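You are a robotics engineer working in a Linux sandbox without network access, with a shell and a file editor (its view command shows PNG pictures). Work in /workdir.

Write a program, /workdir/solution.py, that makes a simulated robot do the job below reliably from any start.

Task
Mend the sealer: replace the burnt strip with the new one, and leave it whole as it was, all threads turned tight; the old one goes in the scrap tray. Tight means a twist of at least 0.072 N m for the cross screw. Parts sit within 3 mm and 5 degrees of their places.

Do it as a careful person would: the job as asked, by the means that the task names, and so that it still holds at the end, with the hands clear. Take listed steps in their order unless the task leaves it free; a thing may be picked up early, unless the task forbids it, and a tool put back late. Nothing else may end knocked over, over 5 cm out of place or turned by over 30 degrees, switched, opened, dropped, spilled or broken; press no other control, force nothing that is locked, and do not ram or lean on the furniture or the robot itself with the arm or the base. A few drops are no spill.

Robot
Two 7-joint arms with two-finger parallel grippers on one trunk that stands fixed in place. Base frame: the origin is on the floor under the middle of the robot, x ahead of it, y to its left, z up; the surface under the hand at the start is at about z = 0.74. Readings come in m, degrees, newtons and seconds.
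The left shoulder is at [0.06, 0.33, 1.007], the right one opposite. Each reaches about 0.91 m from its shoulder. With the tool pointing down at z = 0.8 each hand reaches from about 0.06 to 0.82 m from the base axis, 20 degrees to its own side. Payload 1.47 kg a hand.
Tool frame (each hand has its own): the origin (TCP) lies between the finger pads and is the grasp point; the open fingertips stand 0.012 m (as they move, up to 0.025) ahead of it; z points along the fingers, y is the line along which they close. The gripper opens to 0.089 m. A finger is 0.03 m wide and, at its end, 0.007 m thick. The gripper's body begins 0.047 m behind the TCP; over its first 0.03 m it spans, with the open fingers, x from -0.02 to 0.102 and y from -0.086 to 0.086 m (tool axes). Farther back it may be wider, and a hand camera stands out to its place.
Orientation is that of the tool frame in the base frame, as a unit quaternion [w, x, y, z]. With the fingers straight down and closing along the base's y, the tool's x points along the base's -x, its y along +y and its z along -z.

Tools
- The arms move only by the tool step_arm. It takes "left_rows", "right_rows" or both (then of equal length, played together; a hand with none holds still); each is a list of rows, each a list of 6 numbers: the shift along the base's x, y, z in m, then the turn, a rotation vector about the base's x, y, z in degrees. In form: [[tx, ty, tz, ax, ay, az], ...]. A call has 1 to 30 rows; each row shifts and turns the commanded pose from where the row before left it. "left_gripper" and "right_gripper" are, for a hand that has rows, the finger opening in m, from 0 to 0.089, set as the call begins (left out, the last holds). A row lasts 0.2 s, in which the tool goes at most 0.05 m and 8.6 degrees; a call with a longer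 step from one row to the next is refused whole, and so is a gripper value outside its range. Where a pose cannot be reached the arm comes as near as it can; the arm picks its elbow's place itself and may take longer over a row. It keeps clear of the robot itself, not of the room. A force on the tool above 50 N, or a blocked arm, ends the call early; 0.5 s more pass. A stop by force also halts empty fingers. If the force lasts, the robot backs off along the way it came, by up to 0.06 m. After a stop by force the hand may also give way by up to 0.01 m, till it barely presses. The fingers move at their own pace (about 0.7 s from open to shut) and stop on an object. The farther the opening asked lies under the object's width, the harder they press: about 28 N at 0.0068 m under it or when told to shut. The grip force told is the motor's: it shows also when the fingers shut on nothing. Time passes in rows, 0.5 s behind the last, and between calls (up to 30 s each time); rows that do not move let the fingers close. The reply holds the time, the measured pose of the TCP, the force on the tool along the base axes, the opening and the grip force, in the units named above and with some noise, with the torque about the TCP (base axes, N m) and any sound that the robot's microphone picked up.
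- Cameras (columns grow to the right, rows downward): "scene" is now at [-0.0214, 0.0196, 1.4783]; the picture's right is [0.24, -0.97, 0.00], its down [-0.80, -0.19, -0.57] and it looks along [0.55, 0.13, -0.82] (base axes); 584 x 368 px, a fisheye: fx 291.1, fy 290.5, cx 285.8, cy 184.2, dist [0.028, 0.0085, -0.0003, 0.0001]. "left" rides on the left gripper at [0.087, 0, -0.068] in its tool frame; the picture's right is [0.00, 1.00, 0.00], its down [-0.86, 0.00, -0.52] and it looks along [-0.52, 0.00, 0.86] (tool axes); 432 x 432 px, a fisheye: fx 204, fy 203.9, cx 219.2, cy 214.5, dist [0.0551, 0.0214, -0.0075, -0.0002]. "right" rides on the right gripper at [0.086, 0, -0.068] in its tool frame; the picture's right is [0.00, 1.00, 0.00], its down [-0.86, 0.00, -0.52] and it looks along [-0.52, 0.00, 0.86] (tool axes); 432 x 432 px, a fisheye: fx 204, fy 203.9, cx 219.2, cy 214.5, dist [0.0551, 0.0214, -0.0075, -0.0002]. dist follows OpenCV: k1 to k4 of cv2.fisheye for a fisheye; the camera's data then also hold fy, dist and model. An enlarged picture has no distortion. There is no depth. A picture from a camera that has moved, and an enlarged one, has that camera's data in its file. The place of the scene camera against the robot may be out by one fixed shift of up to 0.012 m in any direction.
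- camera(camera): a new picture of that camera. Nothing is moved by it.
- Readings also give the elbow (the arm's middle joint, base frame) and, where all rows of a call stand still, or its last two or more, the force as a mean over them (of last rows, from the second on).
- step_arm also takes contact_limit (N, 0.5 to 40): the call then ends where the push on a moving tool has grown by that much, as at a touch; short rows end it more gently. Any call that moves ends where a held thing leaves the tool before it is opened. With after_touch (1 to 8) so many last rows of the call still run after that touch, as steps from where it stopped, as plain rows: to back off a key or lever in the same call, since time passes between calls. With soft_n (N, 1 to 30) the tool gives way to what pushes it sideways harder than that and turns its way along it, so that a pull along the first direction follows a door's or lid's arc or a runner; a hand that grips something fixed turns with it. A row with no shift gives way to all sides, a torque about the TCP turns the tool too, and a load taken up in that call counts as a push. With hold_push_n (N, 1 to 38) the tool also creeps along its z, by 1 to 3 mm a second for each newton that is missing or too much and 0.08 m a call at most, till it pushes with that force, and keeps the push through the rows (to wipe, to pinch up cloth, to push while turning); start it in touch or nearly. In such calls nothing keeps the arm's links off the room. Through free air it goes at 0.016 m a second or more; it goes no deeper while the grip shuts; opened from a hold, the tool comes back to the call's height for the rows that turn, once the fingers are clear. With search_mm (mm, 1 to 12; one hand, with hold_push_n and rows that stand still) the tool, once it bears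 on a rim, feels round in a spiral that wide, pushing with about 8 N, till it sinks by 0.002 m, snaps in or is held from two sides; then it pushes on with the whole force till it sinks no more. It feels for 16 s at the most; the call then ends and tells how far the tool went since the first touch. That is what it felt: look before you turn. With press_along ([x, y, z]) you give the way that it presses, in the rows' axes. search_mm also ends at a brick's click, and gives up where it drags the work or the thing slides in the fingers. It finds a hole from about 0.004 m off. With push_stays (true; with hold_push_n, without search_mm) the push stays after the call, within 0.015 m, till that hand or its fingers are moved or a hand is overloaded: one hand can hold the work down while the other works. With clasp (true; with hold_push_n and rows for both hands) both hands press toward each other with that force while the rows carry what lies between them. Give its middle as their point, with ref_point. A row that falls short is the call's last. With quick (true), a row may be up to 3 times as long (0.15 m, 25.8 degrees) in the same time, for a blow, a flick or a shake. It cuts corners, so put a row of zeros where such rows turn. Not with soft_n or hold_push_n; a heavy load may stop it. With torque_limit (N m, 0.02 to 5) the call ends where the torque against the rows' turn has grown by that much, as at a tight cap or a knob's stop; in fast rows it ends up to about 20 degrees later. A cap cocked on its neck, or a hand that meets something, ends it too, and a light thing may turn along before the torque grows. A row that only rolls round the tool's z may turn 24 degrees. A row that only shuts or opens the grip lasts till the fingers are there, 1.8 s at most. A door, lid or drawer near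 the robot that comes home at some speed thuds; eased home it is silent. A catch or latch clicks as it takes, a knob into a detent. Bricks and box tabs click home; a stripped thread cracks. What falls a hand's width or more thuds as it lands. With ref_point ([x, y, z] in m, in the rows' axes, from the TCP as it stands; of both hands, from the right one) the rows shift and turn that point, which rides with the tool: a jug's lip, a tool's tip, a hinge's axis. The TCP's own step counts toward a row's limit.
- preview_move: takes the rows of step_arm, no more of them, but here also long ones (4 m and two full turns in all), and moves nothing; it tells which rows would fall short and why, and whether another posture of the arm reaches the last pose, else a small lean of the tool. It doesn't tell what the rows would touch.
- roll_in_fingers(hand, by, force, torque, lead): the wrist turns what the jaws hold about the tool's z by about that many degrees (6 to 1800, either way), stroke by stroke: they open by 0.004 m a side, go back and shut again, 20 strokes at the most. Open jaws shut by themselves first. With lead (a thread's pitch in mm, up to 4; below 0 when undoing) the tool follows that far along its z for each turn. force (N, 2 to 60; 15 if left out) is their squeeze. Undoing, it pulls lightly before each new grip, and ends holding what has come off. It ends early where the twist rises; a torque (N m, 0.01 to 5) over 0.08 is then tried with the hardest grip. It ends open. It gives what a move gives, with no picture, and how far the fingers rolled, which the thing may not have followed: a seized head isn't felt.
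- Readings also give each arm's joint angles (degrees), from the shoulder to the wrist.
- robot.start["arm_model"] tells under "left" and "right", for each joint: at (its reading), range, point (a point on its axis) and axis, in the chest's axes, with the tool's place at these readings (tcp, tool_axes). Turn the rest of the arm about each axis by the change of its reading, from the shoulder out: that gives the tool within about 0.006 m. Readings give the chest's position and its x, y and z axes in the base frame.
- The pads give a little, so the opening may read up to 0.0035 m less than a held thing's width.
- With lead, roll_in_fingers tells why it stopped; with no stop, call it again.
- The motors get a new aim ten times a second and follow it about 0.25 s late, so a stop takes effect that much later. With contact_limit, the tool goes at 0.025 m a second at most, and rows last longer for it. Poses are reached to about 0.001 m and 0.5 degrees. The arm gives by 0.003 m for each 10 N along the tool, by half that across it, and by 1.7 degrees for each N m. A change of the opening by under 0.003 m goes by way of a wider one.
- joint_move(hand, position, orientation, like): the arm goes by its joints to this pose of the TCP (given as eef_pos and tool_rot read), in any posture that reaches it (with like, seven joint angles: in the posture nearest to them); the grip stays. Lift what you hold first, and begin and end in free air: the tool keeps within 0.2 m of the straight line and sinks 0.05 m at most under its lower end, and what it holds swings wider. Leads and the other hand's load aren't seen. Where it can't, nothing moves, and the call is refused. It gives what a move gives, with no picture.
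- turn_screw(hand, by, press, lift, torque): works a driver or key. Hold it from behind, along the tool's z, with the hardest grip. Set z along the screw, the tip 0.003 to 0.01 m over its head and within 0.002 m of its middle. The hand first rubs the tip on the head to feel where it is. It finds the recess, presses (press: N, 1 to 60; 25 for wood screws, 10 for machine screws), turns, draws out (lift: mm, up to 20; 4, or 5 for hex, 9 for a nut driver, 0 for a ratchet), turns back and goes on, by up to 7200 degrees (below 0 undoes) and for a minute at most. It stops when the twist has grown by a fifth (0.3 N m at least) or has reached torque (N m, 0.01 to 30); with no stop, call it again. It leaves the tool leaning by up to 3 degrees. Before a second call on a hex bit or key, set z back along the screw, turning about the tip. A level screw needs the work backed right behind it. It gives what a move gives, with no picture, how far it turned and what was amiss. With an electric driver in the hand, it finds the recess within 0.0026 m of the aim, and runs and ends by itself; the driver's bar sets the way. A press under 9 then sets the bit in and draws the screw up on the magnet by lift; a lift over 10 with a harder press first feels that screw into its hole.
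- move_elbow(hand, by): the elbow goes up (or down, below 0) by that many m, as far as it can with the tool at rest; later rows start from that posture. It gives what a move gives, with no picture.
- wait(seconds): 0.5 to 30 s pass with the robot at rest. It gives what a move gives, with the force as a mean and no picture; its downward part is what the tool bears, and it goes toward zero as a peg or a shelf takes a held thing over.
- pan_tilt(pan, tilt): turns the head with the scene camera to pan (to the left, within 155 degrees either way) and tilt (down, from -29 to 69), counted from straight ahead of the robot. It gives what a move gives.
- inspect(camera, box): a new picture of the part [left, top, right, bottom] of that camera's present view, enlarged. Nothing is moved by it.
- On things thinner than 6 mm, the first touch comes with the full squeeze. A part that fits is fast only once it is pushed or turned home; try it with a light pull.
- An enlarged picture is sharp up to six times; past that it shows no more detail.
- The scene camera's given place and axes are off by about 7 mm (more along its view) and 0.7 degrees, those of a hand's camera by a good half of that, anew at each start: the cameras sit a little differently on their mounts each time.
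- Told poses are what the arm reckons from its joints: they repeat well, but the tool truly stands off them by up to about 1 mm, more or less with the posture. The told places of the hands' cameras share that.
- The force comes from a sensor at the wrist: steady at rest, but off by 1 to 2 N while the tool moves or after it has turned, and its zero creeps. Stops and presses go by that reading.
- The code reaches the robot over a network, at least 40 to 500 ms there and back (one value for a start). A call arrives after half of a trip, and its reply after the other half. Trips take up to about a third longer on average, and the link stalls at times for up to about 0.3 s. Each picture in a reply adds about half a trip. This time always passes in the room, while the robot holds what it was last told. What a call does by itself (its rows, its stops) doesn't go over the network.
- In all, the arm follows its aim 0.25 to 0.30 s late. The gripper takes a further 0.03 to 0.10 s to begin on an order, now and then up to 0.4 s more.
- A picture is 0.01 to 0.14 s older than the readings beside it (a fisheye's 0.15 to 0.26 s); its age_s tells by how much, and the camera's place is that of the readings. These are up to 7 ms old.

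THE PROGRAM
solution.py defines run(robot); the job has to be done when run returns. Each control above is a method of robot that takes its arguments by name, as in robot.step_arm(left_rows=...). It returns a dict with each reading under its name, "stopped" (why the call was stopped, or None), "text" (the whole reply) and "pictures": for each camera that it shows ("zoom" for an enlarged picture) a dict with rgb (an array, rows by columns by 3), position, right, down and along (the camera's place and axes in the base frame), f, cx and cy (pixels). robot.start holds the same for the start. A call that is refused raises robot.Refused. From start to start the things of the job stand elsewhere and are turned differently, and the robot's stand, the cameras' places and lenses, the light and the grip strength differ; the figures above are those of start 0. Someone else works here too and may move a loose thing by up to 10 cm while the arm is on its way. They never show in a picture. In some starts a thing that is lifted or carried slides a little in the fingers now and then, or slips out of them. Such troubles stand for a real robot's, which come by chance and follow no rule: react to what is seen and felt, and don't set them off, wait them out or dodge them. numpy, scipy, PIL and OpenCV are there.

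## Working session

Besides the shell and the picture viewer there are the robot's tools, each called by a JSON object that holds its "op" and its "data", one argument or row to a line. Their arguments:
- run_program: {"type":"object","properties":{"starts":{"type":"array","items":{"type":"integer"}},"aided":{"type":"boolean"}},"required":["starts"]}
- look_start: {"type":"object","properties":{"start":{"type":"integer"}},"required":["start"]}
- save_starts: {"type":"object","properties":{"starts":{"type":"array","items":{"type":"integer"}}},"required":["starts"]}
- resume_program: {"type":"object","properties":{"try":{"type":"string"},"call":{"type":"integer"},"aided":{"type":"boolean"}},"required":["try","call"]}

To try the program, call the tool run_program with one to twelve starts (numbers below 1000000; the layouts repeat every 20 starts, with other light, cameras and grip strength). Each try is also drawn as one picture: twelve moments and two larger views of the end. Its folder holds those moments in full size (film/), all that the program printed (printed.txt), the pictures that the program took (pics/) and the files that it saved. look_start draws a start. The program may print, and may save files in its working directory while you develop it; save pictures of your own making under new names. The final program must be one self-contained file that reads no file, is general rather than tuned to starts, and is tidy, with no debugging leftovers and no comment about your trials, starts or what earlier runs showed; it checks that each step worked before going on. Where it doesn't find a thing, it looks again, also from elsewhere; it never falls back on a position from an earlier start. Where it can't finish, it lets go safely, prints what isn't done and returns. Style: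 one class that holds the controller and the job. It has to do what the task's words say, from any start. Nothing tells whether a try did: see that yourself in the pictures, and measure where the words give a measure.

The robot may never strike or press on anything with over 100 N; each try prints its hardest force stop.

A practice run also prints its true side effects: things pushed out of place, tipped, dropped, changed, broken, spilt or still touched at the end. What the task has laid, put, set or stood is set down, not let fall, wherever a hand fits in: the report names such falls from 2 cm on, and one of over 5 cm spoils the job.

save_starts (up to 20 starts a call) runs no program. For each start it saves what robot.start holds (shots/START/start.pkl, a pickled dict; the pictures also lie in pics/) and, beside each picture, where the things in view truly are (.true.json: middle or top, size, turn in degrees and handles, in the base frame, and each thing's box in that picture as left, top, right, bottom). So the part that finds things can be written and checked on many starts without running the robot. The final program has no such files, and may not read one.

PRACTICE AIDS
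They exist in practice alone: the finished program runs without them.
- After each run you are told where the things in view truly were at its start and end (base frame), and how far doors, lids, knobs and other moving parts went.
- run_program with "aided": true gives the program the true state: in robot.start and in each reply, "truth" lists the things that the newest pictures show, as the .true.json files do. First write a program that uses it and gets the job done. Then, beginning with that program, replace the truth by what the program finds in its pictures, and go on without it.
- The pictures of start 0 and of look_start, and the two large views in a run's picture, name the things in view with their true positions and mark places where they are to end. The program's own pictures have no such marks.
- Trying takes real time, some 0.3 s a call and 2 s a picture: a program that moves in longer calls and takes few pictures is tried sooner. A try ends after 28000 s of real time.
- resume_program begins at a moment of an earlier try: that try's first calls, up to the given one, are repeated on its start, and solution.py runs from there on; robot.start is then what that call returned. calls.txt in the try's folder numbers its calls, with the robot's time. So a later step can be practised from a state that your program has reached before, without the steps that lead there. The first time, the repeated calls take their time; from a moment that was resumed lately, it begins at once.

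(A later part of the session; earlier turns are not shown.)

{"op": "run_program", "data": {
  "starts": [120,121,122,123,124,125,126,127,128,129,133,135],
  "aided": true
}}

```text
start 120: the program ran to its end; ended at 1159 s after 482 calls; force stops 0; side effects: sealer driver is still touched; picture: runs/034_start120/film.png
truly, at the start (base frame, m): new strip middle [0.272, 0.3, 0.764], turned -90.0 degrees; strip cover middle [0.402, 0.03, 0.82], turned -90.0 degrees; sealer arm middle [0.402, 0.027, 0.851], turned -90.0 degrees; hinge pin middle [0.395, 0.182, 0.846], turned -90.0 degrees; sealer scrap top [0.48, -0.305, 0.756], turned -90.0 degrees; scrap tray middle [0.48, -0.305, 0.762], turned -90.0 degrees; leaflet middle [0.635, 0.2, 0.885], turned -90.0 degrees; sealer body middle [0.401, 0.03, 0.805], turned -90.0 degrees; cross screwdriver middle [0.262, -0.27, 0.767], turned 90.0 degrees; sealer board middle [0.467, 0.0, 0.754], turned -90.0 degrees
truly, at the end (base frame, m): new strip middle [0.249, 0.03, 0.756], turned -90.0 degrees; strip cover middle [0.402, 0.03, 0.82], turned -90.0 degrees; sealer arm middle [0.298, 0.017, 0.773], turned -90.0 degrees; hinge pin middle [0.397, 0.304, 0.761], turned -90.0 degrees; cross screw middle [0.402, -0.088, 0.818], turned -116.0 degrees; sealer scrap top [0.48, -0.305, 0.756], turned -90.0 degrees; cross screwdriver middle [0.48, 0.043, 0.854], turned -164.0 degrees; sealer body middle [0.401, 0.03, 0.805], turned -90.0 degrees; sealer board middle [0.467, 0.0, 0.754], turned -90.0 degrees; leaflet middle [0.635, 0.2, 0.885], turned -90.0 degrees; scrap tray middle [0.48, -0.305, 0.762], turned -90.0 degrees
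Trying to take out the right screw: the right screw does not come free.
Trying to take out the right screw: the left hand has met something on its way.
Trying to take out the right screw: the left hand has met something on its way.
Gave up: the left hand has met something on its way. Not done: take out the right screw; take out the left screw; lift off the cover; lay the burnt strip in the scrap tray; set the new strip on its pegs; set the cover on; set the left screw in; set the right screw in; tighten the left screw; tighten the right screw; put the driver back; set the arm in its fork; push the hinge pin in; clear the hands.

start 121: the program ran to its end; ended at 2633 s after 1191 calls; force stops 0; side effects: none; picture: runs/034_start121/film.png
truly, at the start (base frame, m): new strip middle [0.272, 0.35, 0.764], turned -90.0 degrees; strip cover middle [0.402, 0.08, 0.82], turned -90.0 degrees; sealer arm middle [0.402, 0.077, 0.851], turned -90.0 degrees; hinge pin middle [0.395, 0.232, 0.846], turned -90.0 degrees; sealer scrap top [0.48, -0.255, 0.756], turned -90.0 degrees; sealer body middle [0.401, 0.08, 0.805], turned -90.0 degrees; sealer board middle [0.467, 0.05, 0.754], turned -90.0 degrees; leaflet middle [0.635, 0.25, 0.885], turned -90.0 degrees; cross screwdriver middle [0.262, -0.22, 0.767], turned 90.0 degrees; scrap tray middle [0.48, -0.255, 0.762], turned -90.0 degrees
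truly, at the end (base frame, m): strip cover middle [0.402, 0.08, 0.82], turned -90.0 degrees; sealer arm middle [0.402, 0.078, 0.851], turned -90.0 degrees; hinge pin middle [0.396, 0.232, 0.846], turned -89.0 degrees; cross screw middle [0.402, 0.198, 0.813], turned -10.0 degrees; burnt strip middle [0.48, -0.255, 0.76], turned -89.0 degrees; sealer scrap top [0.48, -0.255, 0.756], turned -90.0 degrees; cross screwdriver middle [0.263, -0.22, 0.768], turned 93.0 degrees; scrap tray middle [0.48, -0.255, 0.762], turned -90.0 degrees; leaflet middle [0.635, 0.25, 0.885], turned -90.0 degrees
Trying to set the arm in its fork: the arm does not sit right.
The sealer is mended.

start 122: the program ran to its end; ended at 2714 s after 1365 calls; force stops 0; side effects: none; picture: runs/034_start122/film.png
truly, at the start (base frame, m): new strip middle [0.322, 0.3, 0.764], turned -90.0 degrees; strip cover middle [0.452, 0.03, 0.82], turned -90.0 degrees; sealer arm middle [0.452, 0.027, 0.851], turned -90.0 degrees; hinge pin middle [0.445, 0.182, 0.846], turned -90.0 degrees; sealer scrap top [0.53, -0.305, 0.756], turned -90.0 degrees; sealer body middle [0.45, 0.03, 0.805], turned -90.0 degrees; cross screwdriver middle [0.312, -0.27, 0.767], turned 90.0 degrees; scrap tray middle [0.53, -0.305, 0.762], turned -90.0 degrees; sealer board middle [0.517, 0.0, 0.754], turned -90.0 degrees; leaflet middle [0.685, 0.2, 0.885], turned -90.0 degrees
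truly, at the end (base frame, m): strip cover middle [0.453, 0.03, 0.82], turned -90.0 degrees; sealer arm middle [0.452, 0.027, 0.851], turned -90.0 degrees; hinge pin middle [0.446, 0.181, 0.846], turned -89.0 degrees; cross screw middle [0.452, 0.148, 0.813], turned -178.0 degrees; burnt strip middle [0.531, -0.305, 0.76], turned -90.0 degrees; sealer scrap top [0.53, -0.305, 0.756], turned -90.0 degrees; cross screwdriver middle [0.307, -0.27, 0.76], turned 91.0 degrees; scrap tray middle [0.53, -0.305, 0.762], turned -90.0 degrees
Trying to take out the right screw: the right screw does not come free.
Trying to take out the right screw: the right screw does not come free.
Trying to take out the left screw: the left screw does not come free.
Trying to take out the left screw: the driver slipped out of the fingers.
The sealer is mended.

start 123: the program ran to its end; ended at 1439 s after 647 calls; force stops 1, the hardest at 56 N; side effects: sealer driver is still touched; picture: runs/034_start123/film.png
truly, at the start (base frame, m): new strip middle [0.272, 0.25, 0.764], turned -90.0 degrees; strip cover middle [0.402, -0.02, 0.82], turned -90.0 degrees; sealer arm middle [0.402, -0.023, 0.851], turned -90.0 degrees; hinge pin middle [0.395, 0.132, 0.846], turned -90.0 degrees; sealer scrap top [0.48, -0.355, 0.756], turned -90.0 degrees; leaflet middle [0.635, 0.15, 0.885], turned -90.0 degrees; sealer body middle [0.4, -0.02, 0.805], turned -90.0 degrees; scrap tray middle [0.48, -0.355, 0.762], turned -90.0 degrees; cross screwdriver middle [0.262, -0.32, 0.767], turned 90.0 degrees; sealer board middle [0.467, -0.05, 0.754], turned -90.0 degrees
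truly, at the end (base frame, m): new strip middle [0.247, -0.021, 0.756], turned -90.0 degrees; strip cover middle [0.402, -0.02, 0.82], turned -90.0 degrees; sealer arm middle [0.296, -0.033, 0.773], turned -90.0 degrees; hinge pin middle [0.396, 0.251, 0.761], turned -88.0 degrees; sealer scrap top [0.48, -0.355, 0.756], turned -90.0 degrees; cross screwdriver middle [0.364, 0.322, 0.914], turned -126.0 degrees; sealer body middle [0.4, -0.02, 0.805], turned -90.0 degrees; leaflet middle [0.635, 0.15, 0.885], turned -90.0 degrees; sealer board middle [0.467, -0.05, 0.754], turned -90.0 degrees
Trying to take out the right screw: the right screw does not come free.
Trying to take out the right screw: the right screw does not come free.
Trying to take out the left screw: the left screw slipped out of the fingers.
Trying to take out the left screw: the right arm stopped (stopped in row 21 (left hand): the force on the tool passed its limit at 56 N (the readings are from after the stop) (hand on the other arm); the commanded pose is now the measured one).
Trying to take out the left screw: the left arm fell short of its aim.
Gave up: the left arm fell short of its aim. Not done: take out the left screw; lift off the cover; lay the burnt strip in the scrap tray; set the new strip on its pegs; set the cover on; set the left screw in; set the right screw in; tighten the left screw; tighten the right screw; put the driver back; set the arm in its fork; push the hinge pin in; clear the hands.

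start 124: the program ran to its end; ended at 2590 s after 1425 calls; force stops 0; side effects: none; picture: runs/034_start124/film.png
truly, at the start (base frame, m): new strip middle [0.272, 0.3, 0.764], turned -90.0 degrees; strip cover middle [0.402, 0.03, 0.82], turned -90.0 degrees; sealer arm middle [0.402, 0.027, 0.851], turned -90.0 degrees; hinge pin middle [0.395, 0.182, 0.846], turned -90.0 degrees; sealer scrap top [0.48, -0.305, 0.756], turned -90.0 degrees; leaflet middle [0.635, 0.2, 0.885], turned -90.0 degrees; sealer body middle [0.401, 0.03, 0.805], turned -90.0 degrees; cross screwdriver middle [0.262, -0.27, 0.767], turned 90.0 degrees; scrap tray middle [0.48, -0.305, 0.762], turned -90.0 degrees; sealer board middle [0.467, 0.0, 0.754], turned -90.0 degrees
truly, at the end (base frame, m): strip cover middle [0.403, 0.03, 0.82], turned -90.0 degrees; sealer arm middle [0.328, 0.095, 0.773], turned -90.0 degrees; hinge pin middle [0.397, 0.302, 0.761], turned -90.0 degrees; burnt strip middle [0.478, -0.306, 0.76], turned -90.0 degrees; sealer scrap top [0.48, -0.305, 0.756], turned -90.0 degrees; sealer body middle [0.401, 0.03, 0.805], turned -90.0 degrees; sealer board middle [0.467, 0.0, 0.754], turned -90.0 degrees; leaflet middle [0.635, 0.2, 0.885], turned -90.0 degrees; cross screwdriver middle [0.267, -0.27, 0.767], turned 88.0 degrees; scrap tray middle [0.48, -0.305, 0.762], turned -90.0 degrees
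Trying to take out the left screw: the left screw does not come free.
Trying to set the arm in its fork: the arm could not be gripped.
Trying to set the arm in its fork: the arm could not be gripped.
Trying to set the arm in its fork: the arm could not be gripped.
Gave up: the arm could not be gripped. Not done: set the arm in its fork; push the hinge pin in; clear the hands.

start 125: the program ran to its end; ended at 818 s after 478 calls; force stops 0; side effects: none; picture: runs/034_start125/film.png
truly, at the start (base frame, m): new strip middle [0.272, 0.25, 0.764], turned -90.0 degrees; strip cover middle [0.402, -0.02, 0.82], turned -90.0 degrees; sealer arm middle [0.402, -0.023, 0.851], turned -90.0 degrees; hinge pin middle [0.395, 0.132, 0.846], turned -90.0 degrees; sealer scrap top [0.48, -0.355, 0.756], turned -90.0 degrees; sealer body middle [0.4, -0.02, 0.805], turned -90.0 degrees; leaflet middle [0.635, 0.15, 0.885], turned -90.0 degrees; sealer board middle [0.467, -0.05, 0.754], turned -90.0 degrees; cross screwdriver middle [0.262, -0.32, 0.767], turned 90.0 degrees; scrap tray middle [0.48, -0.355, 0.762], turned -90.0 degrees
truly, at the end (base frame, m): new strip middle [0.247, -0.019, 0.756], turned -90.0 degrees; strip cover middle [0.402, -0.02, 0.82], turned -90.0 degrees; sealer arm middle [0.297, -0.031, 0.773], turned -90.0 degrees; hinge pin middle [0.396, 0.252, 0.761], turned -90.0 degrees; cross screw middle [0.402, -0.138, 0.815], turned 63.0 degrees; sealer scrap top [0.48, -0.355, 0.756], turned -90.0 degrees; cross screwdriver middle [0.484, -0.126, 0.764], turned 81.0 degrees; sealer board middle [0.467, -0.05, 0.754], turned -90.0 degrees; sealer body middle [0.401, -0.02, 0.805], turned -90.0 degrees; scrap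 tray middle [0.48, -0.355, 0.762], turned -90.0 degrees; leaflet middle [0.635, 0.15, 0.885], turned -90.0 degrees
Trying to undo the right screw: the driver slipped out of the fingers.
Trying to undo the right screw: the driver could not be gripped.
Trying to undo the right screw: the driver could not be gripped.
Gave up: the driver could not be gripped. Not done: undo the right screw; undo the left screw; take out the right screw; take out the left screw; lift off the cover; lay the burnt strip in the scrap tray; set the new strip on its pegs; set the cover on; set the left screw in; set the right screw in; tighten the left screw; tighten the right screw; put the driver back; set the arm in its fork; push the hinge pin in; clear the hands.

start 126: the program ran to its end; ended at 1708 s after 663 calls; force stops 0; side effects: none; picture: runs/034_start126/film.png
truly, at the start (base frame, m): new strip middle [0.322, 0.3, 0.764], turned -90.0 degrees; strip cover middle [0.452, 0.03, 0.82], turned -90.0 degrees; sealer arm middle [0.452, 0.027, 0.851], turned -90.0 degrees; hinge pin middle [0.445, 0.182, 0.846], turned -90.0 degrees; sealer scrap top [0.53, -0.305, 0.756], turned -90.0 degrees; sealer body middle [0.45, 0.03, 0.805], turned -90.0 degrees; leaflet middle [0.685, 0.2, 0.885], turned -90.0 degrees; sealer board middle [0.517, 0.0, 0.754], turned -90.0 degrees; cross screwdriver middle [0.312, -0.27, 0.767], turned 90.0 degrees; scrap tray middle [0.53, -0.305, 0.762], turned -90.0 degrees
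truly, at the end (base frame, m): new strip middle [0.298, 0.031, 0.756], turned -90.0 degrees; strip cover middle [0.452, 0.03, 0.82], turned -90.0 degrees; sealer arm middle [0.348, 0.019, 0.773], turned -90.0 degrees; hinge pin middle [0.447, 0.302, 0.761], turned -90.0 degrees; cross screw middle [0.452, 0.148, 0.818], turned 29.0 degrees; sealer scrap top [0.53, -0.305, 0.756], turned -90.0 degrees; sealer body middle [0.451, 0.03, 0.805], turned -90.0 degrees; sealer board middle [0.517, 0.0, 0.754], turned -90.0 degrees; leaflet middle [0.685, 0.2, 0.885], turned -90.0 degrees; cross screwdriver middle [0.352, 0.454, 0.753], turned -60.0 degrees
Trying to take out the left screw: the left screw does not come free.
Trying to take out the left screw: the driver slipped out of the fingers.
Trying to take out the left screw: the left screw does not come free.
Gave up: the left screw does not come free. Not done: take out the left screw; lift off the cover; lay the burnt strip in the scrap tray; set the new strip on its pegs; set the cover on; set the left screw in; set the right screw in; tighten the left screw; tighten the right screw; put the driver back; set the arm in its fork; push the hinge pin in; clear the hands.

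start 127: the program ran to its end; ended at 936 s after 461 calls; force stops 0; side effects: sealer driver is still touched; picture: runs/034_start127/film.png
truly, at the start (base frame, m): new strip middle [0.272, 0.4, 0.764], turned -90.0 degrees; strip cover middle [0.402, 0.13, 0.82], turned -90.0 degrees; sealer arm middle [0.402, 0.127, 0.851], turned -90.0 degrees; hinge pin middle [0.395, 0.282, 0.846], turned -90.0 degrees; sealer scrap top [0.48, -0.205, 0.756], turned -90.0 degrees; sealer body middle [0.401, 0.13, 0.805], turned -90.0 degrees; leaflet middle [0.635, 0.3, 0.885], turned -90.0 degrees; sealer board middle [0.467, 0.1, 0.754], turned -90.0 degrees; cross screwdriver middle [0.262, -0.17, 0.767], turned 90.0 degrees; scrap tray middle [0.48, -0.205, 0.762], turned -90.0 degrees
truly, at the end (base frame, m): new strip middle [0.247, 0.131, 0.756], turned -90.0 degrees; strip cover middle [0.402, 0.13, 0.82], turned -90.0 degrees; sealer arm middle [0.297, 0.13, 0.773], turned -90.0 degrees; hinge pin middle [0.396, 0.402, 0.761], turned -90.0 degrees; cross screw middle [0.402, 0.248, 0.818], turned -158.0 degrees; cross screw middle [0.402, 0.012, 0.817], turned 100.0 degrees; sealer scrap top [0.48, -0.205, 0.756], turned -90.0 degrees; cross screwdriver middle [0.478, 0.143, 0.854], turned 167.0 degrees; sealer body middle [0.401, 0.13, 0.805], turned -90.0 degrees; sealer board middle [0.467, 0.1, 0.754], turned -90.0 degrees; leaflet middle [0.635, 0.3, 0.885], turned -90.0 degrees; scrap tray middle [0.48, -0.205, 0.762], turned -90.0 degrees
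Trying to take out the right screw: the right screw does not come free.
Trying to take out the right screw: the driver cannot be made out.
Trying to take out the right screw: the left hand has met something on its way.
Gave up: the left hand has met something on its way. Not done: take out the right screw; take out the left screw; lift off the cover; lay the burnt strip in the scrap tray; set the new strip on its pegs; set the cover on; set the left screw in; set the right screw in; tighten the left screw; tighten the right screw; put the driver back; set the arm in its fork; push the hinge pin in; clear the hands.

start 128: the program ran to its end; ended at 1394 s after 781 calls; force stops 0; side effects: sealer screw0 is still touched; sealer driver is still touched; picture: runs/034_start128/film.png
truly, at the start (base frame, m): new strip middle [0.272, 0.4, 0.764], turned -90.0 degrees; strip cover middle [0.402, 0.13, 0.82], turned -90.0 degrees; sealer arm middle [0.402, 0.127, 0.851], turned -90.0 degrees; hinge pin middle [0.395, 0.282, 0.846], turned -90.0 degrees; sealer scrap top [0.48, -0.205, 0.756], turned -90.0 degrees; leaflet middle [0.635, 0.3, 0.885], turned -90.0 degrees; sealer body middle [0.401, 0.13, 0.805], turned -90.0 degrees; sealer board middle [0.467, 0.1, 0.754], turned -90.0 degrees; cross screwdriver middle [0.262, -0.17, 0.767], turned 90.0 degrees; scrap tray middle [0.48, -0.205, 0.762], turned -90.0 degrees
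truly, at the end (base frame, m): new strip middle [0.402, 0.131, 0.818], turned -90.0 degrees; strip cover middle [0.402, 0.132, 0.82], turned -90.0 degrees; sealer arm middle [0.297, 0.118, 0.773], turned -90.0 degrees; hinge pin middle [0.396, 0.398, 0.761], turned -91.0 degrees; cross screw middle [0.398, 0.242, 0.865], turned 116.0 degrees; burnt strip middle [0.48, -0.205, 0.76], turned -90.0 degrees; sealer scrap top [0.48, -0.205, 0.756], turned -90.0 degrees; cross screwdriver middle [0.36, 0.469, 0.911], turned 116.0 degrees; sealer body middle [0.401, 0.13, 0.805], turned -90.0 degrees; sealer board middle [0.467, 0.1, 0.754], turned -90.0 degrees; leaflet middle [0.635, 0.3, 0.885], turned -90.0 degrees
Trying to take out the right screw: the right screw does not come free.
Trying to set the left screw in: the right arm fell short of its aim.
Trying to set the left screw in: the right arm fell short of its aim.
Trying to set the left screw in: the right arm fell short of its aim.
Gave up: the right arm fell short of its aim. Not done: set the left screw in; set the right screw in; tighten the left screw; tighten the right screw; put the driver back; set the arm in its fork; push the hinge pin in; clear the hands.

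start 129: the program ran to its end; ended at 4217 s after 1623 calls; force stops 0; side effects: none; picture: runs/034_start129/film.png
truly, at the start (base frame, m): new strip middle [0.272, 0.25, 0.764], turned -90.0 degrees; strip cover middle [0.402, -0.02, 0.82], turned -90.0 degrees; sealer arm middle [0.402, -0.023, 0.851], turned -90.0 degrees; hinge pin middle [0.395, 0.132, 0.846], turned -90.0 degrees; sealer scrap top [0.48, -0.355, 0.756], turned -90.0 degrees; sealer body middle [0.4, -0.02, 0.805], turned -90.0 degrees; leaflet middle [0.635, 0.15, 0.885], turned -90.0 degrees; sealer board middle [0.467, -0.05, 0.754], turned -90.0 degrees; cross screwdriver middle [0.262, -0.32, 0.767], turned 90.0 degrees
truly, at the end (base frame, m): strip cover middle [0.403, -0.022, 0.82], turned -91.0 degrees; sealer arm middle [0.404, -0.023, 0.851], turned -90.0 degrees; hinge pin middle [0.397, 0.131, 0.846], turned -91.0 degrees; cross screw middle [0.403, 0.097, 0.813], turned -52.0 degrees; burnt strip middle [0.479, -0.356, 0.76], turned -89.0 degrees; sealer scrap top [0.48, -0.356, 0.756], turned -90.0 degrees; cross screwdriver middle [0.261, -0.319, 0.764], turned 85.0 degrees; scrap tray middle [0.48, -0.356, 0.762], turned -90.0 degrees
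Trying to take out the right screw: the right screw does not come free.
Trying to tighten the left screw: the left screw does not get tight.
The sealer is mended.

start 133: the program ran to its end; ended at 970 s after 442 calls; force stops 0; side effects: sealer driver is still touched; picture: runs/034_start133/film.png
truly, at the start (base frame, m): new strip middle [0.322, 0.35, 0.764], turned -90.0 degrees; strip cover middle [0.452, 0.08, 0.82], turned -90.0 degrees; sealer arm middle [0.452, 0.077, 0.851], turned -90.0 degrees; hinge pin middle [0.445, 0.232, 0.846], turned -90.0 degrees; sealer scrap top [0.53, -0.255, 0.756], turned -90.0 degrees; sealer body middle [0.451, 0.08, 0.805], turned -90.0 degrees; leaflet middle [0.685, 0.25, 0.885], turned -90.0 degrees; cross screwdriver middle [0.312, -0.22, 0.767], turned 90.0 degrees; sealer board middle [0.517, 0.05, 0.754], turned -90.0 degrees
truly, at the end (base frame, m): new strip middle [0.298, 0.08, 0.756], turned -90.0 degrees; strip cover middle [0.452, 0.08, 0.82], turned -90.0 degrees; sealer arm middle [0.348, 0.068, 0.773], turned -90.0 degrees; hinge pin middle [0.447, 0.356, 0.761], turned -90.0 degrees; cross screw middle [0.452, -0.038, 0.817], turned 18.0 degrees; sealer scrap top [0.53, -0.255, 0.756], turned -90.0 degrees; cross screwdriver middle [0.529, 0.087, 0.854], turned 146.0 degrees; sealer body middle [0.451, 0.08, 0.805], turned -90.0 degrees; sealer board middle [0.517, 0.05, 0.754], turned -90.0 degrees; leaflet middle [0.685, 0.25, 0.885], turned -90.0 degrees; scrap tray middle [0.53, -0.255, 0.762], turned -90.0 degrees
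Trying to take out the right screw: the right screw does not come free.
Trying to take out the right screw: the left hand has met something on its way.
Trying to take out the right screw: the left hand has met something on its way.
Gave up: the left hand has met something on its way. Not done: take out the right screw; take out the left screw; lift off the cover; lay the burnt strip in the scrap tray; set the new strip on its pegs; set the cover on; set the left screw in; set the right screw in; tighten the left screw; tighten the right screw; put the driver back; set the arm in its fork; push the hinge pin in; clear the hands.

start 135: the program ran to its end; ended at 2157 s after 909 calls; force stops 0; side effects: sealer driver is still touched; picture: runs/034_start135/film.png
truly, at the start (base frame, m): new strip middle [0.372, 0.25, 0.764], turned -90.0 degrees; strip cover middle [0.502, -0.02, 0.82], turned -90.0 degrees; sealer arm middle [0.502, -0.023, 0.851], turned -90.0 degrees; hinge pin middle [0.495, 0.132, 0.846], turned -90.0 degrees; sealer scrap top [0.58, -0.355, 0.756], turned -90.0 degrees; sealer body middle [0.5, -0.02, 0.805], turned -90.0 degrees; cross screwdriver middle [0.362, -0.32, 0.767], turned 90.0 degrees; sealer board middle [0.567, -0.05, 0.754], turned -90.0 degrees; leaflet middle [0.735, 0.15, 0.885], turned -90.0 degrees
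truly, at the end (base frame, m): new strip middle [0.503, -0.02, 0.818], turned -90.0 degrees; strip cover middle [0.503, -0.024, 0.82], turned -88.0 degrees; sealer arm middle [0.398, -0.031, 0.773], turned -90.0 degrees; hinge pin middle [0.497, 0.252, 0.761], turned -90.0 degrees; cross screw middle [0.503, 0.096, 0.82], turned 14.0 degrees; cross screw middle [0.443, -0.279, 0.764], turned 8.0 degrees; burnt strip middle [0.58, -0.356, 0.76], turned -90.0 degrees; sealer scrap top [0.58, -0.355, 0.756], turned -90.0 degrees; cross screwdriver middle [0.463, 0.321, 0.912], turned 111.0 degrees; sealer body middle [0.501, -0.02, 0.805], turned -90.0 degrees; sealer board middle [0.567, -0.05, 0.754], turned -90.0 degrees; leaflet middle [0.735, 0.15, 0.885], turned -90.0 degrees
Trying to set the left screw in: the left screw stopped 2.4 mm short of its place.
Trying to set the left screw in: the left screw stopped 5.3 mm short of its place.
Trying to set the left screw in: the left screw does not sit right.
Gave up: the left screw does not sit right. Not done: set the left screw in; set the right screw in; tighten the left screw; tighten the right screw; put the driver back; set the arm in its fork; push the hinge pin in; clear the hands.
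```

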